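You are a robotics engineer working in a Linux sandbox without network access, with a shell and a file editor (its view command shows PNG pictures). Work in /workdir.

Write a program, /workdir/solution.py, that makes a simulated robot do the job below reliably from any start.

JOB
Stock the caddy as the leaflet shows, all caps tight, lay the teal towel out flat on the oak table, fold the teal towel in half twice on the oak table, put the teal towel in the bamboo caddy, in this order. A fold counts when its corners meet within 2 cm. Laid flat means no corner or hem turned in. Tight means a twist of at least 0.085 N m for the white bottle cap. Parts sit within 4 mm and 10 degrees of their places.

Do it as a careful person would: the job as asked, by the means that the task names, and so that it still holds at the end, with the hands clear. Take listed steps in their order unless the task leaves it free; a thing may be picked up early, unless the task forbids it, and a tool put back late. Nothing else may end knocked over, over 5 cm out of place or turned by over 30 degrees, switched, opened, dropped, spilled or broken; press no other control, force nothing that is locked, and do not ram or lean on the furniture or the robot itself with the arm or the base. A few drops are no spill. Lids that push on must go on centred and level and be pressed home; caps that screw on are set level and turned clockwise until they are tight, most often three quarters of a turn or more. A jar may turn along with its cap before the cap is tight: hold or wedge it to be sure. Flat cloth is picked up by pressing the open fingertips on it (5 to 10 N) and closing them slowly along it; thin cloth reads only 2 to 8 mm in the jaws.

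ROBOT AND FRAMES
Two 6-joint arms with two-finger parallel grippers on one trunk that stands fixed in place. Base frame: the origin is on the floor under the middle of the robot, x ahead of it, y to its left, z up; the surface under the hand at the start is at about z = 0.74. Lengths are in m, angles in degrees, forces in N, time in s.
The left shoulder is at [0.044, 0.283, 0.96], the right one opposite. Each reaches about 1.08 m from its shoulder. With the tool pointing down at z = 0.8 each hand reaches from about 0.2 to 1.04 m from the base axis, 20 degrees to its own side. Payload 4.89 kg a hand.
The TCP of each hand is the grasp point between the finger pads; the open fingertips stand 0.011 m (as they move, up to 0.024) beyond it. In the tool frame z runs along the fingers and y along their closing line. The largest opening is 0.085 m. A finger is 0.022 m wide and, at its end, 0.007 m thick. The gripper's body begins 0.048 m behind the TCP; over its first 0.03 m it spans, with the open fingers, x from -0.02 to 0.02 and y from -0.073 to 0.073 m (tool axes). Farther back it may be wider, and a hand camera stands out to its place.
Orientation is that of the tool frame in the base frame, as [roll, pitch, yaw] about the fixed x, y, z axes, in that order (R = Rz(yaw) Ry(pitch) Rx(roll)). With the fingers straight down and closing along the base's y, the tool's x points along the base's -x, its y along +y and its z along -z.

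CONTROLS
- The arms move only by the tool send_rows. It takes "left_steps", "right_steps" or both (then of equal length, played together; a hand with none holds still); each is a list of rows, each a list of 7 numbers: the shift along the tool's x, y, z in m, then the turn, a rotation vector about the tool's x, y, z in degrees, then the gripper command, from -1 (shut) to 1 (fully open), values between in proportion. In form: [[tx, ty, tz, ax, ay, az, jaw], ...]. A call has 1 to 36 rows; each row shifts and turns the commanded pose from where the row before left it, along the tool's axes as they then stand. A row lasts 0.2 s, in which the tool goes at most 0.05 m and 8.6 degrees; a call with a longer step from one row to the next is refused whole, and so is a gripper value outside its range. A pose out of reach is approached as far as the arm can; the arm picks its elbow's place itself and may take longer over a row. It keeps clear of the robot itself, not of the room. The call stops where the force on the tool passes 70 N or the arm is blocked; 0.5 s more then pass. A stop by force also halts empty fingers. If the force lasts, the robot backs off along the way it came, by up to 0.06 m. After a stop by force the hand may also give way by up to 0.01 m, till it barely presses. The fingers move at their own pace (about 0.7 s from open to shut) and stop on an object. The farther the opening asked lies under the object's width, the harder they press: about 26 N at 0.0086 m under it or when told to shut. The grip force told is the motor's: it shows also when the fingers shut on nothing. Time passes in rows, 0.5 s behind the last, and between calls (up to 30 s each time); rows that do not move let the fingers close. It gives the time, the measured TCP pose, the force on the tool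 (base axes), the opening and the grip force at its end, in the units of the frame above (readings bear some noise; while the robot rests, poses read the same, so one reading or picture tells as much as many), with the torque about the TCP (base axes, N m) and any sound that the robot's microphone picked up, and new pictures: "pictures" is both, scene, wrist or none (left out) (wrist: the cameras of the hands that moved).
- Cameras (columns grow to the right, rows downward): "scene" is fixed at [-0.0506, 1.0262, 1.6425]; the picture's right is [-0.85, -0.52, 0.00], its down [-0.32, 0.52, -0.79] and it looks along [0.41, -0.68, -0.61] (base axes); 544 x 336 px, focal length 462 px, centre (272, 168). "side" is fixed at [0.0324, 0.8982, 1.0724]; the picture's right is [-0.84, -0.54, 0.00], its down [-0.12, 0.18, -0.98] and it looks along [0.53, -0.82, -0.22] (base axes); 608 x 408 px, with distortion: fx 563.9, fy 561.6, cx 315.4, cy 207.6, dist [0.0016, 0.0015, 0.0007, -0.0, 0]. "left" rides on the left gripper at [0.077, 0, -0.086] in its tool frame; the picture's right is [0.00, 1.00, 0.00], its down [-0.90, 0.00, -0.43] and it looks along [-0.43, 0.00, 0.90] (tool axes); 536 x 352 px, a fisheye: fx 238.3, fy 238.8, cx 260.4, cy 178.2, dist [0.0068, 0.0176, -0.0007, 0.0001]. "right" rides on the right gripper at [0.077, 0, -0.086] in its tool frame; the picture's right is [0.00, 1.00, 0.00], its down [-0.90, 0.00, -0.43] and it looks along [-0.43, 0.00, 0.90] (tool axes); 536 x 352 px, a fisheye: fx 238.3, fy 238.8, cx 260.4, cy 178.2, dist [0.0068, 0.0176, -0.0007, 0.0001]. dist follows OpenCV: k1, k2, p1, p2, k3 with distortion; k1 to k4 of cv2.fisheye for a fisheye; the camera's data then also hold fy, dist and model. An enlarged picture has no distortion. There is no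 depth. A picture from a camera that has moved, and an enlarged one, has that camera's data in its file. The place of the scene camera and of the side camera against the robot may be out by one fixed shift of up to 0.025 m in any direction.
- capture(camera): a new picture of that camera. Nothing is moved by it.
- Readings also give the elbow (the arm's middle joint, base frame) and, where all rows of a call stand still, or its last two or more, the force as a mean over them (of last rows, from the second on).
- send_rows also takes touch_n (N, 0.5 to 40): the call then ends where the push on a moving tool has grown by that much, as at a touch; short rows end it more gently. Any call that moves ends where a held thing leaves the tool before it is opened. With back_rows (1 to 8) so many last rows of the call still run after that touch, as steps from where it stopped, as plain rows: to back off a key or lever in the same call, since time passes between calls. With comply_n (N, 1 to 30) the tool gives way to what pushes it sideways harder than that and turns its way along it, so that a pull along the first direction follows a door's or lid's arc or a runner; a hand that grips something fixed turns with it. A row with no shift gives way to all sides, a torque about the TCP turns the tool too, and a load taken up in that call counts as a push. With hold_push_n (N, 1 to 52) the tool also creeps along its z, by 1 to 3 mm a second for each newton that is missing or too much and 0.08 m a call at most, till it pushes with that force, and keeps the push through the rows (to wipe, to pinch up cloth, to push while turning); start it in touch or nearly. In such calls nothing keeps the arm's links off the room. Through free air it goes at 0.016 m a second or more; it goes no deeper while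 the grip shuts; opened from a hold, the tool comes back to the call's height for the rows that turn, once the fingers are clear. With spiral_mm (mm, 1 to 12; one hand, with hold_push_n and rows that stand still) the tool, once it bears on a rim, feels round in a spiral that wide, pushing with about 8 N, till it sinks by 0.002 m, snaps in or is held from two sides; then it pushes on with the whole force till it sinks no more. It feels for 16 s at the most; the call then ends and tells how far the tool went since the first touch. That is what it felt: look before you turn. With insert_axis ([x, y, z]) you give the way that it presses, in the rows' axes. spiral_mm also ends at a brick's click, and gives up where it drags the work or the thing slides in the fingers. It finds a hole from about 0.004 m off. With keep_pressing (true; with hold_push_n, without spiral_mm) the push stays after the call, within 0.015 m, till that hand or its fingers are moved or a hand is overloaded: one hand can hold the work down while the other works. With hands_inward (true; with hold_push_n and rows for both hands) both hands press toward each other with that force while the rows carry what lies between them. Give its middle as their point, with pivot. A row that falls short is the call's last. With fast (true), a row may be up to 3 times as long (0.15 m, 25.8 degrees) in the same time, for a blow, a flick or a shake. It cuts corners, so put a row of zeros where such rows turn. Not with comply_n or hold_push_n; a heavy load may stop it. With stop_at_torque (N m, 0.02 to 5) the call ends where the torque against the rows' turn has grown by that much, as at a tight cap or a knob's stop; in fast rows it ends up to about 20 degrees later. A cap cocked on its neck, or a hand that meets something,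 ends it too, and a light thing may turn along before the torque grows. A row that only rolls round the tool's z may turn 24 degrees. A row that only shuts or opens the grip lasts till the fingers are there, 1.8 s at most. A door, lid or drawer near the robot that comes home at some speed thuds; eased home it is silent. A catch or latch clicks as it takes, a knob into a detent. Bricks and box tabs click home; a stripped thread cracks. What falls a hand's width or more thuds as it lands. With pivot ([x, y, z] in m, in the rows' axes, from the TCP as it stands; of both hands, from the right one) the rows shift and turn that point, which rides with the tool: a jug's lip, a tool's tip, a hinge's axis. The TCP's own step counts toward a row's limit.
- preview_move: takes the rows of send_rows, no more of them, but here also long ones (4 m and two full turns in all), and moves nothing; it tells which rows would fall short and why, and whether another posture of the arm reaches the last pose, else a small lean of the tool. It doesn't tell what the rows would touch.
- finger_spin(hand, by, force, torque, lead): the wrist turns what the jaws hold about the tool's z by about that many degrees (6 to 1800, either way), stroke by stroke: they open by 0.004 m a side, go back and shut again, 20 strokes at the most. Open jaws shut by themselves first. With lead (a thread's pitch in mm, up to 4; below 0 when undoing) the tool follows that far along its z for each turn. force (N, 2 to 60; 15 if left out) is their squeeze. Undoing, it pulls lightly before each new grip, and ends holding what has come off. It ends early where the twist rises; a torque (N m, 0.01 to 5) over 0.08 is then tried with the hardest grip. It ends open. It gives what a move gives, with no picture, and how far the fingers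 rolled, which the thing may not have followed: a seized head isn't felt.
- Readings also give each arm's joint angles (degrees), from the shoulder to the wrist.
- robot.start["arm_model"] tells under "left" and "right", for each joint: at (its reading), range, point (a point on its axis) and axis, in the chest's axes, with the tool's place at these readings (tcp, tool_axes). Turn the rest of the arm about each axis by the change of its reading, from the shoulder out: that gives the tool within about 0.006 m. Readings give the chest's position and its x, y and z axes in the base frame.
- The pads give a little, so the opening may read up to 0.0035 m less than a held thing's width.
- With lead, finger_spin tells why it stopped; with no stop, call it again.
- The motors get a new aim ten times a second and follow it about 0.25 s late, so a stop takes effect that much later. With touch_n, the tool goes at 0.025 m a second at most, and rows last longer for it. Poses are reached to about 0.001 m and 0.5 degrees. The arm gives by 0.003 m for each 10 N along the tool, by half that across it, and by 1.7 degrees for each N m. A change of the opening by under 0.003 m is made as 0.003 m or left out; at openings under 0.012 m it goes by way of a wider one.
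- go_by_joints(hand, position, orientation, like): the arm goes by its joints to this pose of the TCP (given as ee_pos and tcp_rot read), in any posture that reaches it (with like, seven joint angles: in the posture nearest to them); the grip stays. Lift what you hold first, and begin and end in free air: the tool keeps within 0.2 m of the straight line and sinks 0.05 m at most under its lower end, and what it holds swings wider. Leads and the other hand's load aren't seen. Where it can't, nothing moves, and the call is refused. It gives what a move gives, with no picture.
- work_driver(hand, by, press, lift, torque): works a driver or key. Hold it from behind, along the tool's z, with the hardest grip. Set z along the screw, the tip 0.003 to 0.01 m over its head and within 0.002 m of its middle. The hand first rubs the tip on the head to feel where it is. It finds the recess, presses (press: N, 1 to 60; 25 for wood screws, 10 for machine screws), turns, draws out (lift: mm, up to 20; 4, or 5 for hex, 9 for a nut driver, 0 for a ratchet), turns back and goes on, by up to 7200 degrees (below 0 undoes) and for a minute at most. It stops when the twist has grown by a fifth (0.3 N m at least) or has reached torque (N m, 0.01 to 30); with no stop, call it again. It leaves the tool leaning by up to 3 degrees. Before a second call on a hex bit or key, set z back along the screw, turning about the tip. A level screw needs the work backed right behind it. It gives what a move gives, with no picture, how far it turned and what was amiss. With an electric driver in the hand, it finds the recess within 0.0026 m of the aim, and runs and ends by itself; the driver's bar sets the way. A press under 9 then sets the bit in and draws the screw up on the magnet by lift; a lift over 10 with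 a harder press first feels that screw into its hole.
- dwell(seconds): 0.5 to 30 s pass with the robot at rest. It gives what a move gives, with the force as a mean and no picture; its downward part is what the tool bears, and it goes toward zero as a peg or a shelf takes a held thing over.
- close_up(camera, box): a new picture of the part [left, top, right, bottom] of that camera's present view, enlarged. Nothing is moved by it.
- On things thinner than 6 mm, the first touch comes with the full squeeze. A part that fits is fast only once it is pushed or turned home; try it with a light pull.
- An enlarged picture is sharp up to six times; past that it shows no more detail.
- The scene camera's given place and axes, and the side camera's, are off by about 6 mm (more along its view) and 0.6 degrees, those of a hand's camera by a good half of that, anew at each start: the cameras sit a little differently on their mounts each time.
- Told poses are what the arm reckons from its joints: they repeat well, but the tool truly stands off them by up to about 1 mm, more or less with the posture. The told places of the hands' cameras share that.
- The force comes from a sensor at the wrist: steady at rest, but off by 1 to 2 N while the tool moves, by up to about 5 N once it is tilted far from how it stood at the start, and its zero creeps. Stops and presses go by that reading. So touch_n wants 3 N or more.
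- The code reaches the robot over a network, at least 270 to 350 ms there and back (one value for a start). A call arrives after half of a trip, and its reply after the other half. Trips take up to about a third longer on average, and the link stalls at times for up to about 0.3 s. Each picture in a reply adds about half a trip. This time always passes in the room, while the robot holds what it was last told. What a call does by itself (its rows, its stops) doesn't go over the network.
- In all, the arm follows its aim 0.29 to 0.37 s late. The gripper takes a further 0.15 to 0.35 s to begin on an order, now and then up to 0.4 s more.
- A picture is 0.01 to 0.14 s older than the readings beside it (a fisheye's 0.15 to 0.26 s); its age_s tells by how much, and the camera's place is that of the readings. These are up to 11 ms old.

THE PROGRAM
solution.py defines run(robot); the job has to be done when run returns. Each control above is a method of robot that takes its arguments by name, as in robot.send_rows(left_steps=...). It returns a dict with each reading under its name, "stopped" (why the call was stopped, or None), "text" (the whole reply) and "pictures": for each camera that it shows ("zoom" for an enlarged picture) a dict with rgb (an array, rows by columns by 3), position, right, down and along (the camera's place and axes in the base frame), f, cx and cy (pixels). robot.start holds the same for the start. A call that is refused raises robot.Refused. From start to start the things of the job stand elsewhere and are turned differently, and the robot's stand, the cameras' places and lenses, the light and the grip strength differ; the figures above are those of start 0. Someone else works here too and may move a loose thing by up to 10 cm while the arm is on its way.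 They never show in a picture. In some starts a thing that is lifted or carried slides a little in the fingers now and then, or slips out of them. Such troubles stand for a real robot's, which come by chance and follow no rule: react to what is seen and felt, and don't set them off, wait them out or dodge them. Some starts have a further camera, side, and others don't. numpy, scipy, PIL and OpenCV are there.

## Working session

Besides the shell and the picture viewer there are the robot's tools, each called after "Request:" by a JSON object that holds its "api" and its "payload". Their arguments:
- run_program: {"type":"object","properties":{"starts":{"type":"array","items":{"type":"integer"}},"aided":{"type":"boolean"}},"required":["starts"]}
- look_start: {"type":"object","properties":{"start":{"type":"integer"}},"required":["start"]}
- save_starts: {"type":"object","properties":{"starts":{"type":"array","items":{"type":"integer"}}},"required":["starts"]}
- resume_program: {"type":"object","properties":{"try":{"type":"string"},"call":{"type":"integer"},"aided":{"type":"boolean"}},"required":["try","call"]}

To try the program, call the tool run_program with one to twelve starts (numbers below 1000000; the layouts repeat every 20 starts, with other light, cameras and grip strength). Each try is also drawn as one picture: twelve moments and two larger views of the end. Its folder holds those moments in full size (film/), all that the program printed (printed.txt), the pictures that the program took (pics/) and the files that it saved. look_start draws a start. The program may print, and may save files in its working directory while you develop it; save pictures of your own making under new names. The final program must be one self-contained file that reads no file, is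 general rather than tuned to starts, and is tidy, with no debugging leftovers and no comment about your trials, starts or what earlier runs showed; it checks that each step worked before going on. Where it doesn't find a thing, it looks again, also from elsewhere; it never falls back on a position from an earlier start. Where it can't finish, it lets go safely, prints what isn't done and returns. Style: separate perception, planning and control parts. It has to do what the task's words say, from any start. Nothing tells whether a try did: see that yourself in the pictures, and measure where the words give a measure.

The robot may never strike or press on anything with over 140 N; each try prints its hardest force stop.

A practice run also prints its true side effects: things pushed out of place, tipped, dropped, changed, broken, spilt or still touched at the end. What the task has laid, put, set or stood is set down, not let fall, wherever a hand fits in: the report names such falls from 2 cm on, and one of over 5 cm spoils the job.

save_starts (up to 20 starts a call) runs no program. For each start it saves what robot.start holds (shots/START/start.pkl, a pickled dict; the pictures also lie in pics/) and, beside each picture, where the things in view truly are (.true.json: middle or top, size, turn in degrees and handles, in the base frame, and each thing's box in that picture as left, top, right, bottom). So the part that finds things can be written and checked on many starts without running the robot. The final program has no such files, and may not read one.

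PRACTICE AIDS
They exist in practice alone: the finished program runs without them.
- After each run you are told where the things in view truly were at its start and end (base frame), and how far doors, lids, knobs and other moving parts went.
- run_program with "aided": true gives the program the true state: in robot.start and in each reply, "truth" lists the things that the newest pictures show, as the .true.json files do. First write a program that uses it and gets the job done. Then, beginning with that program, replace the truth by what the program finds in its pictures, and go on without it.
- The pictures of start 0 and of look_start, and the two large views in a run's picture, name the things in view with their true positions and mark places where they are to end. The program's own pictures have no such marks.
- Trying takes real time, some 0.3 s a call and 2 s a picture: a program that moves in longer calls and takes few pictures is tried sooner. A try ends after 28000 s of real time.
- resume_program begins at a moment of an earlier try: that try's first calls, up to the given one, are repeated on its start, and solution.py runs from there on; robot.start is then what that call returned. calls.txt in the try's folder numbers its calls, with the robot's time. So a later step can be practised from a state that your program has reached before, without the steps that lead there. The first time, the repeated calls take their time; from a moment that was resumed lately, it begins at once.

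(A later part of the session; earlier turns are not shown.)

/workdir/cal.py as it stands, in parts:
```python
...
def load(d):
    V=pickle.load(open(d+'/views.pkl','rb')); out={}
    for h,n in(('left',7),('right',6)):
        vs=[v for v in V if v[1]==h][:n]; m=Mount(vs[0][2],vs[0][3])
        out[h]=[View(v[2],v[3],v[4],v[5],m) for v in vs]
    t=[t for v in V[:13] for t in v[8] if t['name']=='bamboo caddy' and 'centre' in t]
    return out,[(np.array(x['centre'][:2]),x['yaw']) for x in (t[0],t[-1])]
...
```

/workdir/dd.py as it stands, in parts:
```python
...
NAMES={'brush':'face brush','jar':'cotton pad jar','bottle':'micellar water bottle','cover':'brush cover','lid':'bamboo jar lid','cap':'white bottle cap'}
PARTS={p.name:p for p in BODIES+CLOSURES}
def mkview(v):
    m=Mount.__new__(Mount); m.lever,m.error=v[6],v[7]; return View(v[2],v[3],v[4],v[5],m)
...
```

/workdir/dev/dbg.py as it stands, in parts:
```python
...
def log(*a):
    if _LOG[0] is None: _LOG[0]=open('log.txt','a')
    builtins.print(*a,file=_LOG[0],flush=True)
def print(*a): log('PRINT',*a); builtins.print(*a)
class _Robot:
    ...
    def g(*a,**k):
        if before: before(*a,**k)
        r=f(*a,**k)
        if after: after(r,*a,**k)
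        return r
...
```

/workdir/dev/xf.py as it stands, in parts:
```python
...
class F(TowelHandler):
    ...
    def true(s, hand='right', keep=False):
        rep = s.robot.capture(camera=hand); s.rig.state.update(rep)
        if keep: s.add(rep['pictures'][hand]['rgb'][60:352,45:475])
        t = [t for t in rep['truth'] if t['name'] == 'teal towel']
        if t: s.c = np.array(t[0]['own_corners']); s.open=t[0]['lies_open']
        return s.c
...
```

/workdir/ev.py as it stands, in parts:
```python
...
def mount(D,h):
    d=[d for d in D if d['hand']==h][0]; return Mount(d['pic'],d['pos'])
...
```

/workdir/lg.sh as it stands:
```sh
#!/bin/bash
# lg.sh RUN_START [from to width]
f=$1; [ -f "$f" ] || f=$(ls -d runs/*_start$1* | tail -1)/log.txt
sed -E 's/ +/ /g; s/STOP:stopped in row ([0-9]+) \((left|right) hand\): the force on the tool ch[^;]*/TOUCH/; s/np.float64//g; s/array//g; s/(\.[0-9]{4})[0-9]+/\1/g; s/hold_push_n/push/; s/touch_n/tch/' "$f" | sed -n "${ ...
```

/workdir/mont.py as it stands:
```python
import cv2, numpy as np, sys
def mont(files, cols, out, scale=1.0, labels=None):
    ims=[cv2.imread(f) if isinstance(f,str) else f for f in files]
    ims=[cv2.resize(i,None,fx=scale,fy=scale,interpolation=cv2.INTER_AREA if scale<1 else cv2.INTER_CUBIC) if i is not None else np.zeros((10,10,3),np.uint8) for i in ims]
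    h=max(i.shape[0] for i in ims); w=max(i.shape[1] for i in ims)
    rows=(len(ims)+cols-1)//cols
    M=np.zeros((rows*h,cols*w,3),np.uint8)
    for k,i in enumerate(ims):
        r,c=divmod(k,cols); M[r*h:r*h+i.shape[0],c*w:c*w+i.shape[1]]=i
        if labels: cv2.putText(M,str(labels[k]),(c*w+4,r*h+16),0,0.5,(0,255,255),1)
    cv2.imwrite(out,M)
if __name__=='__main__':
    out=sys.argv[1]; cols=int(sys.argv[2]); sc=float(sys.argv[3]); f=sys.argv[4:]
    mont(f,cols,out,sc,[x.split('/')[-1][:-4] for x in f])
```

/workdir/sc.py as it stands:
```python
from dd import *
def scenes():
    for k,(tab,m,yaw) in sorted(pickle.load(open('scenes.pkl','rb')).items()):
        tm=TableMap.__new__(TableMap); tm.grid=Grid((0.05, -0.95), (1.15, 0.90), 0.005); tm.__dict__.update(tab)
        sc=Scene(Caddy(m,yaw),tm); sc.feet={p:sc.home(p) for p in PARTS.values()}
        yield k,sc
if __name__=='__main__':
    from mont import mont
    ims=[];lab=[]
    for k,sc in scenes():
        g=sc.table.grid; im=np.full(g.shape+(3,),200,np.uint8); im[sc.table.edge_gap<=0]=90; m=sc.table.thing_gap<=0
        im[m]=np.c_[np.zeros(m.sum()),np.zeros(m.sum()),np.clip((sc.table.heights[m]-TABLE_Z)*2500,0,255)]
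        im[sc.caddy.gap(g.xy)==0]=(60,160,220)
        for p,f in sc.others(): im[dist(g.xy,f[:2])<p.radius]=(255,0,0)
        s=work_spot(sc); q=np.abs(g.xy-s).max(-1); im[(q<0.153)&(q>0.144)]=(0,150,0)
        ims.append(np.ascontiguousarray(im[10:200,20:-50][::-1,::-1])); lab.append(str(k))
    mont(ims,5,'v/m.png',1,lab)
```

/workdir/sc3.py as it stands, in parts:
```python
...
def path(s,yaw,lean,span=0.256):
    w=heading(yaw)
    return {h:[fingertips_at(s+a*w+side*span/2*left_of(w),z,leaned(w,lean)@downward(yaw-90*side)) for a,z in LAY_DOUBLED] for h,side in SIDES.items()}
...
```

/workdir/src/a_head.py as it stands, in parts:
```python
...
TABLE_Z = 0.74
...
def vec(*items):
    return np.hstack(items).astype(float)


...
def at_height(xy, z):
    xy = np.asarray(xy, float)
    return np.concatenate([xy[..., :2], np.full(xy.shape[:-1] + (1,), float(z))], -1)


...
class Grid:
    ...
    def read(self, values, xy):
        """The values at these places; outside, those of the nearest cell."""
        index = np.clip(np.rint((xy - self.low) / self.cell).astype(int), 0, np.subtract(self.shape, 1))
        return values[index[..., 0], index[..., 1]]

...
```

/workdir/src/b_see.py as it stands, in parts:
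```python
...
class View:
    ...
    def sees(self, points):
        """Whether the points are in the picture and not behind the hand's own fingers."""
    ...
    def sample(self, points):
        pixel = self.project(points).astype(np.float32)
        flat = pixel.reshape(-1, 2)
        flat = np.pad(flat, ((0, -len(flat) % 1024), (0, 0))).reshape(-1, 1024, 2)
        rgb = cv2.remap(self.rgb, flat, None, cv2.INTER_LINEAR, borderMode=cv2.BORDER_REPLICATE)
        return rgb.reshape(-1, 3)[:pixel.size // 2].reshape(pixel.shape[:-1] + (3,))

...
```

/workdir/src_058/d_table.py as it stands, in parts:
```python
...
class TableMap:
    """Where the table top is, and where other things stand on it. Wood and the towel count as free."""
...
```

```bash
cd /workdir; n=$(grep -n 'forced redo' runs/062_start150/log.txt | cut -d: -f1); ./lg.sh runs/062_start150/log.txt $n $((n+62)) 190; grep SPOT runs/062_start150/log.txt
```

```text
PRINT setback: forced redo folded towel in the tray
== recover 
241 t577 l [0.5454 0.1259 1.0102] y0 F[-0.7, -0.1, 0.3] T-0.03 w0.04 g0.0 r [ 0.4496 -0.3736 1.0802] y45 F[0.3, -0.6, -0.1] T-0.02 w0.04 g0.1 
242 t578 l [0.5454 0.1259 1.0102] y0 F[-0.7, -0.3, 0.1] T-0.04 w0.04 g0.1 r [ 0.4497 -0.3736 1.0802] y45 F[0.5, -0.5, 0.3] T-0.01 w0.04 g0.1 
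243 t581 l [0.5141 0.1294 1.1201] y0 F[-0.3, 0.0, 0.1] T0.0 w0.0852 g0.1 r [ 0.4499 -0.3708 1.08 ] y45 F[0.6, -0.6, -0.3] T0.0 w0.0852 g0.1 
244 look left
 OUTLINE 10 area 0.273 open 0.26 whole True flat False [[0.468, 0.203, 0.758], [0.471, 0.197, 0.753], [0.463, 0.191, 0.777], [0.469, 0.206, 0.763]]
== fetch 
245 t585 r [ 0.4501 -0.4497 1.0802] y0 F[0.2, -0.2, -0.1] T0.0 w0.0852 g0.1 
246 t588 l [0.5402 0.131 0.8102] y0 F[-0.2, -0.4, 0.2] T-0.01 w0.0504 g0.1 
247 t591 l [0.5404 0.1307 0.7863] y-0 F[-1.0, 0.3, 3.1] T-0.03 w0.0504 g0.3 tch=4 TOUCH; the commanded pose now li
248 t592 l [0.5406 0.1307 0.7831] y-0 F[-2.9, 0.6, 9.9] T0.01 w0.0508 g1.2 push=14 
249 t596 l [0.5418 0.1296 0.7849] y-0 F[-1.7, -1.2, 14.4] T-0.01 w0.0124 g39.0 push=14 
250 t600 l [0.5395 0.1304 1.0539] y-0 F[-0.6, -0.6, -0.2] T-0.04 w0.012 g37.6 
251 t601 l [0.5418 0.1299 1.0594] y-0 F[-0.8, -0.8, -0.5] T-0.04 w0.012 g38.2 
252 t608 l [ 0.391 -0.1458 0.7861] y-0 F[0.3, -0.4, 2.1] T-0.03 w0.012 g37.8 
253 t609 l [ 0.391 -0.1459 0.785 ] y-0 F[-0.8, 0.1, 1.8] T-0.02 w0.03 g0.0 
254 t611 l [ 0.3911 -0.1458 0.9154] y-0 F[-0.7, 0.0, 0.1] T-0.05 w0.03 g0.1 
255 t616 l [0.4492 0.3552 1.0789] y-45 F[-0.4, -0.8, 0.3] T-0.03 w0.0852 g0.1 r [ 0.4877 -0.1449 1.1197] y0 F[-0.2, -0.4, -0.2] T-0.01 w0.0852 g0.1 
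256 look right
 OUTLINE 11 area 0.175 open 0.21 whole True flat False [[0.391, -0.164, 0.697], [0.472, -0.095, 0.747], [0.351, -0.082, 0.667], [0.37, -0.069, 0.669]]
== shake_out 
257 t620 l [0.4499 0.4198 1.0804] y-0 F[0.0, -0.8, 0.3] T-0.01 w0.0852 g0.0 
259 t626 r [ 0.3623 -0.1533 0.8087] y123 F[0.6, -0.4, -0.2] T0.01 w0.0396 g0.1 
260 t628 r [ 0.3625 -0.1533 0.7797] y123 F[-0.1, 0.0, 2.5] T-0.01 w0.0396 g0.1 tch=4 TOUCH; the commanded pose now l
261 t630 r [ 0.3627 -0.153 0.7787] y123 F[0.1, -0.5, 3.9] T-0.02 w0.04 g0.0 push=6.0 
262 t632 r [ 0.3623 -0.1532 0.7763] y123 F[-0.2, -0.2, 0.3] T-0.02 w0.0 g33.9 push=6.0 
PRINT setback: the towel is not in the fingers
== recover 
263 t634 l [0.4494 0.4198 1.0806] y-0 F[-0.8, -0.5, 0.0] T-0.04 w0.0404 g0.0 r [ 0.3618 -0.1531 0.777 ] y123 F[-1.4, 0.2, 2.0] T0.01 w0.0404 g0.1 
264 t635 l [0.4495 0.4196 1.0806] y-0 F[-0.8, -0.2, 0.4] T-0.04 w0.0404 g0.1 r [ 0.3625 -0.153 0.9089] y123 F[0.0, -0.5, -0.5] T-0.01 w0.04 g0.0 
265 t640 l [0.4503 0.3654 1.0804] y-45 F[-0.2, -0.9, -0.1] T-0.03 w0.0852 g0.1 r [ 0.3928 -0.1352 1.1194] y0 F[0.4, -0.3, -0.5] T-0.02 w0.0852 g0.1 
266 look right
 OUTLINE 12 area 0.057 open 0.4 whole True flat False [[0.379, -0.012, 0.003], [0.22, -0.162, 0.036], [0.461, -0.107, 0.009], [0.482, -0.136, 0.003]]
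== shake_out 
267 t643 l [0.4498 0.42 1.08 ] y-0 F[-0.6, -0.7, -0.2] T-0.03 w0.0852 g0.1 
269 t650 r [ 0.3518 -0.1306 0.8113] y128 F[0.1, 0.3, 0.2] T0.0 w0.0396 g0.1 
270 t653 r [ 0.3537 -0.1308 0.7517] y128 F[0.1, -0.4, 0.3] T0.0 w0.0396 g0.1 tch=4 
271 t655 r [ 0.3535 -0.1307 0.7461] y128 F[0.5, -0.6, -0.3] T0.01 w0.0396 g0.0 push=6.0 
272 t657 r [ 0.3535 -0.1309 0.745 ] y128 F[0.3, -0.5, 0.2] T0.01 w0.0 g33.7 push=6.0 
PRINT setback: the towel is not in the fingers
== recover 
273 t659 l [0.4498 0.4199 1.08 ] y-0 F[-0.5, -0.8, 0.0] T-0.02 w0.0404 g0.1 r [ 0.3535 -0.1309 0.745 ] y128 F[0.6, -0.5, -0.4] T0.01 w0.04 g0.1 
274 t661 l [0.4497 0.4198 1.08 ] y-0 F[-0.6, -0.4, 0.1] T-0.04 w0.0404 g0.0 r [ 0.3533 -0.1313 0.9102] y128 F[0.6, -0.7, -0.1] T-0.01 w0.04 g0.1 
275 t667 l [0.4511 0.3794 1.0796] y-45 F[-0.3, -0.5, 0.1] T-0.01 w0.0852 g0.2 r [ 0.3606 -0.1196 1.119 ] y0 F[0.3, -0.2, -0.3] T-0.01 w0.0852 g0.1 
276 look right
 OUTLINE 13 area 0.057 open 0.4 whole True flat False [[0.379, -0.012, 0.003], [0.22, -0.162, 0.036], [0.461, -0.107, 0.009], [0.482, -0.136, 0.003]]
== shake_out 
277 t670 l [0.4497 0.4205 1.0802] y-0 F[-0.8, -0.8, 0.2] T-0.02 w0.0852 g0.0 
279 t676 r [ 0.3316 -0.1212 0.8108] y126 F[0.3, -0.4, -0.5] T0.0 w0.04 g0.0 
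280 t679 r [ 0.3328 -0.1201 0.7516] y126 F[-0.1, 0.0, 0.0] T0.0 w0.04 g0.1 tch=4 
281 t681 r [ 0.3328 -0.1199 0.7459] y126 F[0.4, -0.4, -0.3] T-0.01 w0.04 g0.1 push=6.0 
282 t683 r [ 0.3327 -0.12 0.7459] y126 F[0.3, -0.3, 0.1] T-0.01 w0.0 g34.1 push=6.0 
PRINT setback: the towel is not in the fingers
== recover 
283 t685 l [0.4498 0.4204 1.0801] y-0 F[-0.4, -0.8, 0.4] T-0.04 w0.04 g0.1 r [ 0.3327 -0.12 0.7459] y126 F[0.4, -0.4, -0.2] T0.0 w0.04 g0.0 
284 t687 l [0.4497 0.4203 1.0802] y-0 F[-0.7, -0.9, 0.3] T-0.03 w0.04 g0.0 r [ 0.3321 -0.1192 0.91 ] y126 F[0.1, -0.7, -0.7] T-0.02 w0.04 g0.0 
285 t692 l [0.4498 0.3894 1.0802] y-45 F[-0.3, -0.3, 0.2] T-0.03 w0.0852 g0.1 r [ 0.361 -0.1106 1.1194] y-0 F[0.2, -0.3, -0.4] T-0.01 w0.0852 g0.2 
286 look right
 OUTLINE 14 area 0.057 open 0.4 whole True flat False [[0.379, -0.012, 0.003], [0.22, -0.162, 0.036], [0.461, -0.107, 0.009], [0.482, -0.136, 0.003]]
== shake_out 
287 t695 l [0.4505 0.4195 1.08 ] y0 F[-0.5, -0.7, -0.1] T-0.02 w0.0852 g0.1 
289 t702 r [ 0.3205 -0.1 0.8108] y131 F[0.5, -0.3, 0.0] T-0.01 w0.04 g0.1 
   SPOT [ 0.51  -0.245]
```

```bash
cd /workdir; n=$(grep -n 'PRINT setback: a pose was out' runs/062_start141/log.txt | head -1 | cut -d: -f1); ./lg.sh runs/062_start141/log.txt $((n-14)) $((n+42)) 210; grep SPOT runs/062_start141/log.txt
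```

```text
 OUTLINE 12 area 0.271 open 0.28 whole True flat False [[0.481, -0.265, 0.743], [0.356, -0.242, 0.744], [0.398, -0.27, 0.743], [0.483, -0.218, 0.747]]
 OPTS [('1.71', -1), ('2.40', -1), ('2.67', 1), ('2.90', 1)]
268 preview left hand would fall short: row 5, 6 (row 5: the arm would meet the other arm; short by 0.013 m and 1.0 degrees; another posture of the arm reaches the last pos
== spread -1
270 t619 l [ 0.4317 -0.2248 0.8078] y-151 F[-1.5, 17.6, 0.1] T0.33 w0.0396 g0.0 r [ 0.4006 -0.323 0.8101] y115 F[1.4, -17.9, 2.3] T-0.94 w0.0396 g0.0 
271 t620 l [ 0.4313 -0.223 0.8069] y-151 F[-1.6, 27.6, -1.1] T0.6 w0.0396 g0.0 r [ 0.4017 -0.3211 0.8107] y116 F[-0.2, -28.5, 2.5] T-1.48 w0.0393 g0.1 
272 t621 l [ 0.4318 -0.2229 0.8059] y-151 F[-2.0, 28.2, 1.0] T0.56 w0.0396 g0.0 tch=4 
273 t622 r [ 0.4017 -0.3212 0.8099] y116 F[0.2, -29.1, 1.1] T-1.49 w0.0396 g0.0 tch=4 
274 t624 l [ 0.4318 -0.2227 0.8006] y-151 F[-1.5, 27.3, 1.0] T0.55 w0.0396 g0.0 r [ 0.4016 -0.3215 0.8047] y116 F[-0.6, -28.2, 2.0] T-1.45 w0.0396 g0.1 push=6.0 
275 t630 l [ 0.4308 -0.2252 0.7728] y-152 F[-3.5, 20.6, 4.5] T0.14 w0.0 g29.7 r [ 0.4027 -0.3211 0.7757] y117 F[2.8, -20.8, 3.4] T-1.06 w0.0 g29.4 push=6.0 
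PRINT setback: the towel is not in the fingers
== recover 
276 t631 l [ 0.4314 -0.2228 0.771 ] y-151 F[-1.9, 27.9, 3.2] T0.48 w0.0393 g0.1 r [ 0.4022 -0.3218 0.7759] y116 F[1.0, -26.5, 1.3] T-1.38 w0.0396 g0.2 
277 t632 l [ 0.4319 -0.2242 0.7788] y-151 F[-2.4, 28.8, 4.5] T0.5 w0.0396 g0.0 r [ 0.4017 -0.3223 0.7847] y116 F[0.5, -28.3, -3.6] T-1.47 w0.0396 g0.0 
PRINT setback: a pose was out of reach
== recover 
278 t634 l [ 0.4322 -0.2242 0.7788] y-151 F[-2.9, 28.8, 4.7] T0.49 w0.0396 g0.1 r [ 0.4019 -0.3223 0.7847] y116 F[0.7, -28.3, -3.7] T-1.49 w0.0396 g0.0 
279 t635 l [ 0.4322 -0.2247 0.7832] y-151 F[-1.8, 28.9, 11.7] T0.52 w0.0405 g1.8 r [ 0.4001 -0.3219 0.7924] y116 F[0.2, -29.4, -10.5] T-1.57 w0.0387 g0.1 
PRINT setback: a pose was out of reach
== recover 
280 t636 l [ 0.4322 -0.2247 0.7831] y-151 F[-1.9, 28.8, 11.6] T0.52 w0.0405 g1.8 r [ 0.4001 -0.322 0.7924] y116 F[0.6, -29.3, -10.6] T-1.57 w0.0387 g0.2 
281 t637 l [ 0.4309 -0.2266 0.7827] y-151 F[0.7, 5.4, -0.2] T0.28 w0.0399 g0.0 r [ 0.3979 -0.3229 0.8002] y116 F[-4.6, -5.3, 2.3] T-0.17 w0.0399 g0.0 STOP:stopped in row 2 (left hand): the force on the tool pas
PRINT setback: stopped in row 2 (left hand): the force on the tool passed its limit at 70 N (the readings are from after the stop) (hand on the other arm); the commanded pose is now the measured one
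== recover 
282 t638 l [ 0.4324 -0.2255 0.7826] y-151 F[-0.4, -1.0, 0.3] T-0.02 w0.0399 g0.0 r [ 0.3996 -0.3227 0.7997] y116 F[-1.1, 0.3, 0.9] T0.03 w0.0399 g0.1 stops so far: 1, the hardest at 70 N
283 t640 l [ 0.4323 -0.223 0.9079] y-151 F[-1.3, 7.1, -5.2] T0.13 w0.0393 g0.1 r [ 0.4005 -0.3238 0.9124] y115 F[-0.4, -7.2, 6.1] T-0.39 w0.0405 g1.1 stops so far: 1, the hardest at 70 N
284 t644 l [0.4505 0.2046 1.0836] y-45 F[0.0, -1.2, 0.4] T-0.01 w0.0852 g0.0 r [ 0.4433 -0.286 1.1163] y1 F[-1.3, 0.4, 0.8] T0.01 w0.0852 g0.0 stops so far: 1, the hardest at 70 N
285 t646 l [0.4499 0.2073 1.0796] y-45 F[-0.4, -0.9, 0.3] T0.0 w0.0852 g0.1 r [ 0.442 -0.2925 1.1205] y0 F[-1.3, -0.3, 1.1] T0.02 w0.0852 g0.0 stops so far: 1, the hardest at 70 N
286 look right
 OUTLINE 13 area 0.257 open 0.27 whole True flat False [[0.489, -0.266, 0.743], [0.365, -0.248, 0.745], [0.405, -0.273, 0.743], [0.488, -0.223, 0.746]]
== shake_out 
287 t649 l [0.4497 0.4206 1.0806] y-0 F[-0.4, -0.3, -0.4] T-0.01 w0.0852 g0.1 stops so far: 1, the hardest at 70 N
289 t653 r [ 0.452 -0.246 0.8103] y-33 F[-0.8, 0.4, 2.0] T0.03 w0.0405 g0.1 stops so far: 1, the hardest at 70 N
290 t655 r [ 0.4521 -0.247 0.776 ] y-33 F[-0.5, 0.3, 4.2] T0.02 w0.0405 g0.2 tch=4 TOUCH; the commanded pose now l stops so far: 1, the hardest at 70 N
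291 t657 r [ 0.4521 -0.2472 0.7755] y-33 F[-1.0, -0.1, 5.0] T0.02 w0.0405 g0.3 push=6.0 stops so far: 1, the hardest at 70 N
292 t659 r [ 0.4524 -0.2471 0.7759] y-33 F[-0.6, -0.1, 4.5] T0.03 w0.0048 g36.6 push=6.0 stops so far: 1, the hardest at 70 N
293 t663 r [ 0.5711 -0.2614 1.1629] y-32 F[-1.2, 0.4, 0.4] T0.02 w0.0048 g37.1 stops so far: 1, the hardest at 70 N
294 t668 r [ 0.3795 -0.2592 0.7852] y-32 F[-0.7, -0.3, 1.7] T0.03 w0.0048 g36.2 stops so far: 1, the hardest at 70 N
295 t669 r [ 0.3795 -0.2591 0.7852] y-32 F[-0.6, -0.2, 1.8] T0.01 w0.0297 g0.2 stops so far: 1, the hardest at 70 N
296 t671 r [ 0.3795 -0.2592 0.9143] y-32 F[-1.0, 0.3, 0.5] T0.01 w0.0297 g0.0 stops so far: 1, the hardest at 70 N
297 t675 l [0.4498 0.2398 1.0801] y-45 F[0.1, 0.4, 0.2] T-0.01 w0.0852 g0.1 r [ 0.4774 -0.2594 1.1202] y-0 F[-1.3, 0.7, 0.4] T0.01 w0.0849 g0.0 stops so far: 1, the hardest at 70 N
298 look right
 OUTLINE 14 area 0.261 open 0.28 whole True flat False [[0.553, -0.278, 0.743], [0.371, -0.25, 0.743], [0.469, -0.217, 0.747], [0.533, -0.235, 0.743]]
 OPTS [('2.28', -1), ('2.33', 1), ('2.44', -1), ('2.46', 1)]
== spread -1
300 t681 l [ 0.606 -0.2538 0.8123] y-160 F[-0.6, -0.7, 0.6] T-0.01 w0.0399 g0.1 r [ 0.3556 -0.276 0.8099] y50 F[-1.6, -0.3, 1.9] T0.02 w0.0396 g0.1 stops so far: 1, the hardest at 70 N
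301 t684 l [ 0.6041 -0.2538 0.7696] y-160 F[-0.4, -1.0, 2.8] T0.01 w0.0399 g0.2 tch=4 TOUCH; the commanded pose now li stops so far: 1, the hardest at 70 N
302 t687 r [ 0.3559 -0.2749 0.7711] y50 F[-1.1, 0.9, 4.5] T0.01 w0.0396 g0.6 tch=4 TOUCH; the commanded pose now l stops so far: 1, the hardest at 70 N
303 t689 l [ 0.6041 -0.2538 0.7686] y-160 F[-0.4, -0.6, 5.2] T0.0 w0.0399 g0.2 r [ 0.356 -0.2749 0.7702] y50 F[-1.4, 0.8, 5.7] T0.02 w0.0399 g0.3 push=6.0 stops so far: 1, the hardest at 70 N
304 t692 l [ 0.6044 -0.2537 0.7703] y-160 F[-1.3, 0.3, 5.1] T-0.02 w0.0069 g20.6 r [ 0.3568 -0.275 0.7717] y50 F[-0.5, -1.2, 6.7] T0.01 w0.0075 g34.8 push=6.0 stops so far: 1, the hardest at 70 N
305 t696 l [ 0.499 -0.1352 1.0909] y-90 F[-1.1, -0.6, -0.5] T-0.12 w0.0051 g36.9 r [ 0.4993 -0.3849 1.0921] y90 F[-1.6, 0.7, 0.4] T0.0 w0.0069 g30.7 stops so far: 1, the hardest at 70 N
306 t697 l [ 0.4998 -0.1318 1.0939] y-90 F[0.3, -0.6, -0.1] T-0.13 w0.0051 g36.5 r [ 0.5003 -0.3883 1.0937] y90 F[-1.1, 0.6, -0.2] T0.01 w0.0069 g30.9 tch=3 stops so far: 1, the hardest at 70 N
307 t705 l [ 0.3714 -0.1322 0.7789] y-90 F[0.7, -0.6, 2.2] T0.0 w0.0048 g36.5 r [ 0.3726 -0.3882 0.779 ] y90 F[-0.3, 1.1, 1.4] T0.03 w0.0063 g30.9 stops so far: 1, the hardest at 70 N
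308 t706 l [ 0.3712 -0.132 0.7788] y-90 F[0.1, -1.1, 0.5] T-0.01 w0.03 g0.0 r [ 0.3727 -0.3882 0.779 ] y90 F[-0.9, 0.3, 1.3] T0.04 w0.0297 g0.2 stops so far: 1, the hardest at 70 N
309 t708 l [ 0.3715 -0.1317 0.9088] y-90 F[-0.7, -0.7, 0.3] T-0.02 w0.03 g0.0 r [ 0.3721 -0.3879 0.909 ] y90 F[-0.7, 0.4, 1.1] T0.02 w0.0297 g0.0 stops so far: 1, the hardest at 70 N
310 t712 l [0.4503 0.239 1.0821] y-45 F[-0.1, -0.9, 0.0] T0.0 w0.0852 g0.2 r [ 0.4776 -0.2591 1.1191] y0 F[-1.6, 0.4, 0.2] T0.0 w0.0852 g0.0 stops so far: 1, the hardest at 70 N
311 look right
   SPOT [ 0.5  -0.26]
```

```bash
cd /workdir; cat src/d_table.py; d=runs/062_start150; python3 mont.py v/a.png 3 1 $d/o03.png $d/o11.png $d/o12.png; ls $d | head -30 | tr '\n' ' '; grep OUTLINE $d/log.txt | head -9 | cut -c1-200
```

```text
# ======================================================================================
# Perception: the free table
# ======================================================================================

def towel_coloured(view, rgb):
    green, blue = np.moveaxis(view.tint(rgb), -1, 0)
    return (green > 0.14) & (blue < 0.04 + 0.05 * green) & (blue > -0.3) & (rgb.max(-1) > 20)


def largest_region(mask):
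    labels, count = ndimage.label(mask)
    return labels == 1 + np.argmax(np.bincount(labels.ravel(), minlength=2)[1:]) if count else mask


class TableMap:
    """Where the table top is, and where other things stand on it. Wood and the towel count as free."""

    def __init__(self, views, ignore):
        self.grid = grid = Grid((0.05, -0.95), (1.15, 0.90), 0.005)
        points = at_height(grid.xy, TABLE_Z)
        bare, soft, count = np.zeros((3,) + grid.shape)
        for view in views:
            rgb, seen = view.sample(points), view.sees(points)
            tint = view.tint(rgb)
            depth = tint @ OAK_TINT / (OAK_TINT @ OAK_TINT)
            wood = seen & (depth > 0.55) & (depth < 1.4) & (np.abs(cross2(tint, unit(OAK_TINT))) < 0.08)
            if wood.any():
                bare += wood & (rgb[..., 1] > 0.45 * np.median(rgb[wood, 1]))
            soft += seen & towel_coloured(view, rgb)
            count += seen
        free = (bare > 0.34 * count) | ndimage.binary_dilation(soft > 0.5 * count, iterations=2)
        for part, foot in ignore:
            free |= dist(grid.xy, foot[:2]) < part.radius + 0.3 * part.height + 0.01
        free = largest_region(ndimage.binary_opening(ndimage.median_filter(free, 3), iterations=2))
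        hull = cv2.convexHull(np.argwhere(free)[:, ::-1].astype(np.int32))
        top = cv2.fillConvexPoly(np.zeros(grid.shape, np.uint8), hull, 1) > 0
        self.edge_gap = ndimage.distance_transform_edt(top) * grid.cell - 0.012
        behind = grid.xy[..., 0] > grid.xy[top, 0].mean()
        taken = ndimage.binary_opening((top | behind) & ~free, iterations=2)
        self.thing_gap = ndimage.distance_transform_edt(~taken) * grid.cell
        # Heights are unknown: a thing is taken to rise as steeply as a standing leaflet.
        inside = ndimage.distance_transform_edt(taken, sampling=(1, 3)) * grid.cell
        self.heights = TABLE_Z + taken * np.minimum(0.015 + 2.8 * inside, 0.27)
calls.txt film film.png log.txt o01.png o02.png o03.png o04.png o05.png o06.png o07.png o08.png o09.png o10.png o100.png o101.png o102.png o103.png o104.png o105.png o106.png o107.png o108.png o109.png o11.png o110.png o111.png o112.png o113.png o114.png    OUTLINE 1 area 0.354 open 0.35 whole True flat False [[0.691, -0.409, 0.743], [0.708, -0.527, 0.743], [0.641, -0.582, 0.796], [0.631, -0.37, 0.743]]
   OUTLINE 2 area 0.410 open 0.43 whole True flat False [[0.453, -0.126, 0.743], [0.58, -0.243, 0.748], [0.528, -0.353, 0.745], [0.405, -0.171, 0.747]]
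   OUTLINE 3 area 0.675 open 0.7 whole True flat False [[0.517, -0.068, 0.743], [0.64, -0.289, 0.747], [0.375, -0.359, 0.712], [0.412, -0.1, 0.743]]
   OUTLINE 4 area 0.960 open 1.0 whole True flat True [[0.383, -0.095, 0.743], [0.675, -0.113, 0.743], [0.664, -0.4, 0.743], [0.369, -0.389, 0.746]]
   OUTLINE 5 area 0.480 open 0.52 whole True flat False [[0.428, -0.096, 0.75], [0.423, -0.103, 0.747], [0.424, -0.398, 0.743], [0.43, -0.39, 0.755]]
   OUTLINE 6 area 0.044 open 0.34 whole False flat False [[0.427, -0.116, 0.75], [0.421, -0.123, 0.747], [0.427, -0.311, 0.821], [0.432, -0.303, 0.852]]
   OUTLINE 7 area 0.050 open 0.34 whole False flat False [[0.427, -0.116, 0.75], [0.421, -0.123, 0.747], [0.427, -0.311, 0.821], [0.432, -0.303, 0.852]]
   OUTLINE 8 area 0.242 open 0.28 whole True flat False [[0.426, -0.116, 0.748], [0.421, -0.123, 0.744], [0.42, -0.123, 0.766], [0.425, -0.112, 0.753]]
   OUTLINE 9 area 0.245 open 0.26 whole True flat False [[0.468, 0.203, 0.758], [0.471, 0.197, 0.753], [0.463, 0.191, 0.777], [0.469, 0.206, 0.763]]
```

View /workdir/v/a.png

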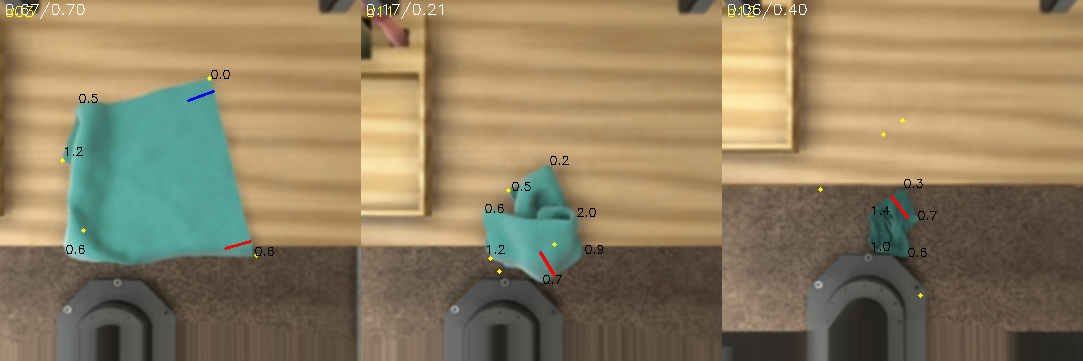

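```bash
cd /workdir; cat mksc.py sc2.py | head -70; python3 - <<'E'
import json,glob
f=glob.glob('shots/10/**/*scene*.true.json',recursive=True); print(f)
for t in json.load(open(f[0])) if f else []: 
    print({k:v for k,v in t.items() if k in('name','centre','top','size','yaw')} if isinstance(t,dict) else t)
E
```

```text
from dd import *
import re
S={}
for d in sorted(glob.glob('runs/038_*'))+sorted(glob.glob('runs/055_*')):
    V=pickle.load(open(d+'/views.pkl','rb')); k=int(d[-2:])%20
    mounts={h:[v for v in V if v[1]==h][-1] for h in('left','right')}
    views=[mkview(v[:6]+mounts[v[1]][6:8]) for v in V[:8]]
    T={t['name']:t for v in V[:8] for t in v[8] if 'centre' in t}
    feet=[(p,vec(T[NAMES[p.name]]['centre'][:2],TABLE_Z)) for p in PARTS.values()]
    tm=TableMap(views,feet); t=[t for v in V for t in v[8] if t['name']=='bamboo caddy' and 'centre' in t][-1]
    S[k]=(dict((a,b) for a,b in tm.__dict__.items() if a!='grid'),np.array(t['centre'][:2]),t['yaw']+90)
pickle.dump(S,open('scenes.pkl','wb')); print(sorted(S))
from sc import *
def clear(sc,poses,op):
    out=[]
    for (p0,a0),(p1,a1) in zip(poses,poses[1:]):
        for t in np.linspace(0,1,5):
            a=a0@turn(Rotation.from_matrix(a0.T@a1).as_rotvec(degrees=True),t)
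            out.append(sc.clearance(p0+t*(p1-p0)+hand_points(op)@a.T))
    return 1000*min(out)
def letgo(pose,back): return [pose]+way_out(*pose,back)
def _x(pose,back):
    p,a=pose; q=p-back*a[:,2]; return [pose,(q,a),(q+vec(0,0,0.06),downward(yaw_of(a)))]
for k,sc in scenes():
    s0=work_spot(sc); s,lean=folding_place(sc,s0); P=doubling_path(s,0.256,lean)
    corners=s+0.15*np.array([[1,1],[-1,1],[-1,-1],[1,-1.]]); pin=crease_pinches(corners)
    box=s+vec(-0.012,0)+np.array([[.075,.15],[-.075,.15],[-.075,-.15],[.075,-.15]]); ep=end_pinch(box,8); way=fold_way(box)
    arc=arc_path(ep.point,landing(box[:2].mean(0)-0.016*way,way),ARC_UP+ARC_DOWN)
    lay={w:hem_path(s-vec(w*0.158,0),w,LAY_OUT,HEM_SPAN) for w in(-1,1)}
    print(k,s,(s-s0).round(2),'lean %.0f'%lean,'pinch %.0f'%clear(sc,[fingertips_at(pin['left'].point,h,pin['left'].axes) for h in(0.1,0)],0.042),
      'lay1 %.0f %.0f'%tuple(clear(sc,P[h]+letgo(P[h][-1],0.03),0.03) for h in SIDES),'arc %.0f'%clear(sc,arc+letgo(arc[-1],0.07),0.025),
      'spread',[round(clear(sc,lay[w][h]+letgo(lay[w][h][-1],0.07),0.03)) for w in(-1,1) for h in SIDES])
['shots/10/pics/000_scene.true.json']
time_s
things
```

```bash
cd /workdir; cat dd.py | head -30; python3 - <<'E'
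import json,glob
for t in json.load(open('shots/10/pics/000_scene.true.json'))['things']: 
    print({k:v for k,v in t.items() if k in('name','centre','top','size','yaw')})
E
```

```text
import pickle,glob,cv2,numpy as np,time,sys
exec(''.join(open(f).read() for f in sorted(glob.glob('src/*.py'))))
np.set_printoptions(precision=3,suppress=True,linewidth=170)
NAMES={'brush':'face brush','jar':'cotton pad jar','bottle':'micellar water bottle','cover':'brush cover','lid':'bamboo jar lid','cap':'white bottle cap'}
PARTS={p.name:p for p in BODIES+CLOSURES}
def mkview(v):
    m=Mount.__new__(Mount); m.lever,m.error=v[6],v[7]; return View(v[2],v[3],v[4],v[5],m)
def cases(runs=('056',),up=False):
    for d in sorted(x for r in runs for x in glob.glob(f'runs/{r}_*')):
        V=pickle.load(open(d+'/views.pkl','rb')); D=pickle.load(open(d+'/drops.pkl','rb'))
        for n0,c in D.items():
            vs=[v for v in V if n0<v[0]<=c['last']]
            if (len(vs)<7)!=up: continue
            t=[t for v in vs for t in v[8] if t['name']==NAMES[c['part']]]
            if not t: continue
            tm=TableMap.__new__(TableMap); tm.grid=Grid((0.05, -0.95), (1.15, 0.90), 0.005); tm.__dict__.update(c['table'])
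            sc=Scene(Caddy(*c['caddy']),tm,c['towel'],{PARTS[k]:f for k,f in c['feet'].items()})
            yield dict(name=d[-2:]+c['part'],part=PARTS[c['part']],scene=sc,first=[mkview(v) for v in V if v[1]=='left'][:4],far=[mkview(v) for v in vs[:4]],near=[mkview(v) for v in vs[4:]],c=np.array(t[-1]['centre']),tilt=t[-1]['tilt'],truth=vs[-1][8])
def crop(v,c,r,size=130):
    p=v.project(c); k=size/(2*r/v.pixel_size(c))
    return cv2.warpAffine(v.picture['rgb'][...,::-1],np.array([[k,0,size/2-k*p[0]],[0,k,size/2-k*p[1]]]),(size,size),flags=cv2.INTER_CUBIC),(lambda q:(v.project(q)-p)*k+size/2)
if __name__=='__main__':
    from mont import mont
    ims=[];lab=[]
    for c in cases():
        if c['part'].name in sys.argv[1].split(','):
            for k,v in enumerate(c['near']): ims.append(crop(v,c['c'],0.8*np.hypot(c['part'].height,2*c['part'].radius))[0]); lab.append(f"{c['name']} {c['tilt']}" if k==0 else '')
    mont(ims,12,'v/m.png',1,lab)
{'name': 'micellar water bottle', 'centre': [0.477, 0.394, 0.791], 'size': [0.042, 0.042, 0.102], 'yaw': -102.0}
{'name': 'cotton pad jar', 'centre': [0.715, -0.066, 0.773], 'size': [0.056, 0.056, 0.066], 'yaw': -40.0}
{'name': 'face brush', 'centre': [0.787, 0.24, 0.787], 'size': [0.026, 0.026, 0.094], 'yaw': 161.0}
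{'name': 'white bottle cap', 'centre': [0.631, 0.264, 0.749], 'size': [0.025, 0.025, 0.018], 'yaw': 10.0}
{'name': 'bamboo jar lid', 'centre': [0.547, 0.319, 0.747], 'size': [0.058, 0.058, 0.014], 'yaw': -6.0}
{'name': 'brush cover', 'centre': [0.766, 0.177, 0.753], 'size': [0.028, 0.027, 0.027], 'yaw': -117.0}
{'name': 'teal towel', 'centre': [0.674, -0.472, 0.761]}
{'name': 'oak table', 'top': [0.738, -0.02, 0.74], 'size': [1.81, 0.68], 'yaw': -90.0}
{'name': 'bamboo caddy', 'top': [0.538, 0.125, 0.75], 'size': [0.194, 0.194], 'yaw': -90.0}
{'name': 'bamboo caddy', 'centre': [0.578, 0.125, 0.756], 'size': [0.21, 0.29, 0.032], 'yaw': -90.0}
{'name': 'purple colour pan', 'centre': [0.623, 0.495, 0.745], 'size': [0.036, 0.036, 0.011], 'yaw': -90.0}
{'name': 'dust cover', 'centre': [0.703, 0.495, 0.745], 'size': [0.037, 0.037, 0.01], 'yaw': -90.0}
{'name': 'orange colour pan', 'centre': [0.543, 0.495, 0.745], 'size': [0.036, 0.036, 0.011], 'yaw': -90.0}
{'name': 'pink colour pan', 'centre': [0.623, 0.57, 0.745], 'size': [0.036, 0.036, 0.011], 'yaw': -90.0}
{'name': 'dust cover', 'centre': [0.468, 0.495, 0.745], 'size': [0.037, 0.037, 0.01], 'yaw': -90.0}
{'name': 'dust cover', 'centre': [0.703, 0.57, 0.745], 'size': [0.037, 0.037, 0.01], 'yaw': -90.0}
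```

```bash
cd /workdir; export OMP_NUM_THREADS=1 OPENBLAS_NUM_THREADS=1; ls runs | cut -d_ -f1 | sort | uniq -c | tail -8; cat > tm.py <<'E'
from dd import *
import re,os,json
def table_truth(k):
    for t in json.load(open(f'shots/{k}/pics/000_scene.true.json'))['things']:
        if t['name']=='oak table': return t
def load(d):
    V=pickle.load(open(d+'/views.pkl','rb'))
    mounts={h:[v for v in V[:40] if v[1]==h][-1] for h in('left','right')}
    views=[mkview(v[:6]+mounts[v[1]][6:8]) for v in V[:8]]
    T={t['name']:t for v in V[:8] for t in v[8] if 'centre' in t}
    tt=[t for v in V[:8] for t in v[8] if t['name']=='oak table']
    feet=[(p,vec(T[NAMES[p.name]]['centre'][:2],TABLE_Z)) for p in PARTS.values() if NAMES[p.name] in T]
    return views,feet,tt[0] if tt else None,T
if __name__=='__main__':
  out={}
  for d in sorted(x for r in sys.argv[1:] for x in glob.glob(f'runs/{r}_*')):
    if not os.path.exists(d+'/views.pkl'): continue
    views,feet,t,T=load(d)
    if t is None: continue
    out[d]=([(v.picture,v.tool_pos,v.tool_rot,v.opening,v.mount.lever,v.mount.error) for v in views],[(p.name,f) for p,f in feet],t,T)
    tm=TableMap(views,feet); g=tm.grid
    ed=[]
    for y in(-0.4,-0.2,0,0.3):
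        j=np.argmin(abs(g.xy[0,:,1]-y)); on=tm.edge_gap[:,j]>-0.0119; ed.append(g.xy[on,j,0].min() if on.any() else np.nan)
    true=t['top'][0]-t['size'][1]/2
    sp=re.search(r'SPOT \[(.*)\]',open(d+'/log.txt').read())
    print(d[5:],int(d.split('start')[1])%20,'true %.3f yaw %.0f'%(true,t['yaw']),'err',((np.array(ed)-true)*1000).round(),'spot',sp and sp.group(1))
  pickle.dump(out,open('tms.pkl','wb'))
E
time python3 tm.py 055 058 060 061 062
```

```text
     12 055
      8 056
      8 057
     12 058
     12 059
     12 060
     12 061
     12 062
055_start20 0 true 0.248 yaw -90 err [ -58.  -78.  -93. -113.] spot  0.495 -0.155
055_start22 2 true 0.298 yaw -90 err [ -93. -128. -138. -143.] spot  0.525 -0.17 
055_start23 3 true 0.348 yaw -90 err [-128. -178. -193. -208.] spot  0.57  -0.115
055_start24 4 true 0.298 yaw -90 err [ -93. -123. -138. -153.] spot  0.525 -0.34 
055_start25 5 true 0.298 yaw -90 err [ -93. -123. -138. -158.] spot  0.525 -0.225
055_start26 6 true 0.248 yaw -90 err [ -58.  -78.  -88. -103.] spot  0.495 -0.12 
055_start28 8 true 0.298 yaw -90 err [ -98. -128. -138. -158.] spot None
055_start30 10 true 0.398 yaw -90 err [-183. -233. -248. -263.] spot  0.62  -0.215
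055_start31 11 true 0.348 yaw -90 err [-143. -183. -193. -208.] spot  0.575 -0.22 
055_start35 15 true 0.248 yaw -90 err [-58. -73. -83. -63.] spot  0.5  -0.23
055_start36 16 true 0.248 yaw -90 err [ -83.  -88.  -98. -113.] spot  0.495 -0.2  
055_start38 18 true 0.298 yaw -90 err [ -93. -128. -133. -138.] spot None
058_start61 1 true 0.248 yaw -90 err [ -63.  -83.  -93. -108.] spot  0.5  -0.26
058_start62 2 true 0.298 yaw -90 err [ -58.  -78. -103. -133.] spot None
058_start63 3 true 0.348 yaw -90 err [-128. -178. -188. -198.] spot  0.52 -0.15
058_start64 4 true 0.298 yaw -90 err [ -93. -128. -143. -158.] spot  0.505 -0.32 
058_start66 6 true 0.248 yaw -90 err [ -53.  -73.  -88. -108.] spot  0.495 -0.315
058_start67 7 true 0.248 yaw -90 err [-73. -83. -88. -98.] spot  0.5  -0.25
058_start69 9 true 0.248 yaw -90 err [-53. -73. -83. -88.] spot  0.5 -0.1
058_start72 12 true 0.198 yaw -90 err [-23. -28. -38. -53.] spot  0.5   -0.165
058_start73 13 true 0.298 yaw -90 err [ -83. -123. -133.  -98.] spot  0.505 -0.15 
058_start74 14 true 0.198 yaw -90 err [-28. -43. -53. -68.] spot  0.5   -0.365
058_start77 17 true 0.198 yaw -90 err [-28. -38. -43. -58.] spot  0.5   -0.335
058_start79 19 true 0.248 yaw -90 err [-48. -63. -78. -78.] spot  0.5   -0.245
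060_start120 0 true 0.248 yaw -90 err [-33. -48. -58. -73.] spot  0.5   -0.205
060_start121 1 true 0.248 yaw -90 err [-48. -58. -73. -88.] spot  0.5  -0.26
060_start123 3 true 0.348 yaw -90 err [-128. -178. -188. -198.] spot  0.555 -0.15 
060_start124 4 true 0.298 yaw -90 err [ -93. -123. -143. -163.] spot  0.505 -0.32 
060_start126 6 true 0.248 yaw -90 err [ -58.  -78.  -93. -108.] spot  0.495 -0.315
060_start130 10 true 0.398 yaw -90 err [-183. -233. -243. -263.] spot  0.6  -0.25
060_start131 11 true 0.348 yaw -90 err [-123. -168. -188. -208.] spot  0.555 -0.25 
060_start132 12 true 0.198 yaw -90 err [-28. -33. -38. -38.] spot None
060_start134 14 true 0.198 yaw -90 err [-28. -33. -43. -58.] spot None
060_start136 16 true 0.248 yaw -90 err [ -48.  -63.  -83. -103.] spot None
060_start137 17 true 0.198 yaw -90 err [-23. -33. -43. -53.] spot  0.5   -0.335
060_start139 19 true 0.248 yaw -90 err [ -53.  -73.  -88. -108.] spot  0.5   -0.245
061_start124 4 true 0.298 yaw -90 err [ -93. -123. -143. -163.] spot  0.505 -0.32 
061_start126 6 true 0.248 yaw -90 err [ -63.  -83.  -98. -113.] spot  0.495 -0.315
061_start130 10 true 0.398 yaw -90 err [-183. -233. -248. -263.] spot  0.6  -0.25
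061_start131 11 true 0.348 yaw -90 err [-128. -173. -193. -208.] spot  0.555 -0.25 
061_start132 12 true 0.198 yaw -90 err [-23. -28. -33. -28.] spot  0.5   -0.165
061_start134 14 true 0.198 yaw -90 err [-28. -33. -43. -53.] spot  0.5   -0.345
061_start136 16 true 0.248 yaw -90 err [ -53.  -68.  -88. -108.] spot  0.495 -0.25 
061_start137 17 true 0.198 yaw -90 err [-23. -28. -38. -48.] spot  0.5   -0.335
061_start142 2 true 0.298 yaw -90 err [ -93. -128. -138. -158.] spot  0.505 -0.2  
061_start145 5 true 0.298 yaw -90 err [-103. -128. -138. -148.] spot  0.505 -0.25 
061_start147 7 true 0.248 yaw -90 err [ -63.  -83.  -93. -108.] spot  0.5  -0.25
061_start148 8 true 0.298 yaw -90 err [-103. -138. -148. -163.] spot  0.505 -0.25 
062_start140 0 true 0.248 yaw -90 err [-43. -63. -78. -78.] spot None
062_start141 1 true 0.248 yaw -90 err [ -58.  -78.  -88. -103.] spot  0.5  -0.26
062_start143 3 true 0.348 yaw -90 err [-128. -178. -188. -208.] spot  0.555 -0.15 
062_start149 9 true 0.248 yaw -90 err [ -53.  -73.  -88. -103.] spot  0.5 -0.1
062_start150 10 true 0.398 yaw -90 err [-233. -238. -248. -258.] spot  0.51  -0.245
062_start152 12 true 0.198 yaw -90 err [-23. -33. -43. -58.] spot  0.5   -0.165
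062_start153 13 true 0.298 yaw -90 err [ -53.  -73.  -93. -123.] spot  0.505 -0.15 
062_start155 15 true 0.248 yaw -90 err [ -53.  -73.  -88. -103.] spot  0.5 -0.2
062_start158 18 true 0.298 yaw -90 err [ -88. -123. -138. -133.] spot  0.505 -0.15 
062_start159 19 true 0.248 yaw -90 err [-18. -18. -23. -28.] spot  0.5   -0.245
062_start164 4 true 0.298 yaw -90 err [ -93. -128. -138. -158.] spot  0.505 -0.32 
062_start177 17 true 0.198 yaw -90 err [-33. -38. -48. -58.] spot  0.5   -0.335
real	0m20.592s
user	0m16.998s
sys	0m2.309s
```

```bash
cd /workdir; export OMP_NUM_THREADS=1 OPENBLAS_NUM_THREADS=1; cat > tm2.py <<'E'
from dd import *
from mont import mont
D=pickle.load(open('tms.pkl','rb')); ims=[];lab=[]
for key in sys.argv[1:]:
    vs,feet,t,T=D['runs/'+key]; views=[mkview((0,0)+v) for v in vs]; tm=TableMap(views,[(PARTS[n],f) for n,f in feet]); g=tm.grid; P=at_height(g.xy,TABLE_Z)
    st=np.array([np.where(v.sees(P)[...,None],v.sample(P),np.nan) for v in views]); im=np.nan_to_num(np.nanmedian(st,0)).astype(np.uint8)
    m=im.copy(); m[tm.thing_gap==0]=(255,0,0); m[tm.edge_gap<0]//=4
    i=int((t['top'][0]-t['size'][1]/2-0.05)/0.005); m[i]=(0,255,0)
    ims+=[np.ascontiguousarray(im[::-1,::-1,::-1]),np.ascontiguousarray(m[::-1,::-1,::-1])]; lab+=[key,'']
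mont(ims,4,'v/m.png',1,lab)
E
python3 tm2.py 062_start150 061_start130 062_start143 062_start158 062_start152 061_start131 2>/dev/null
```

```text
(no output)
```

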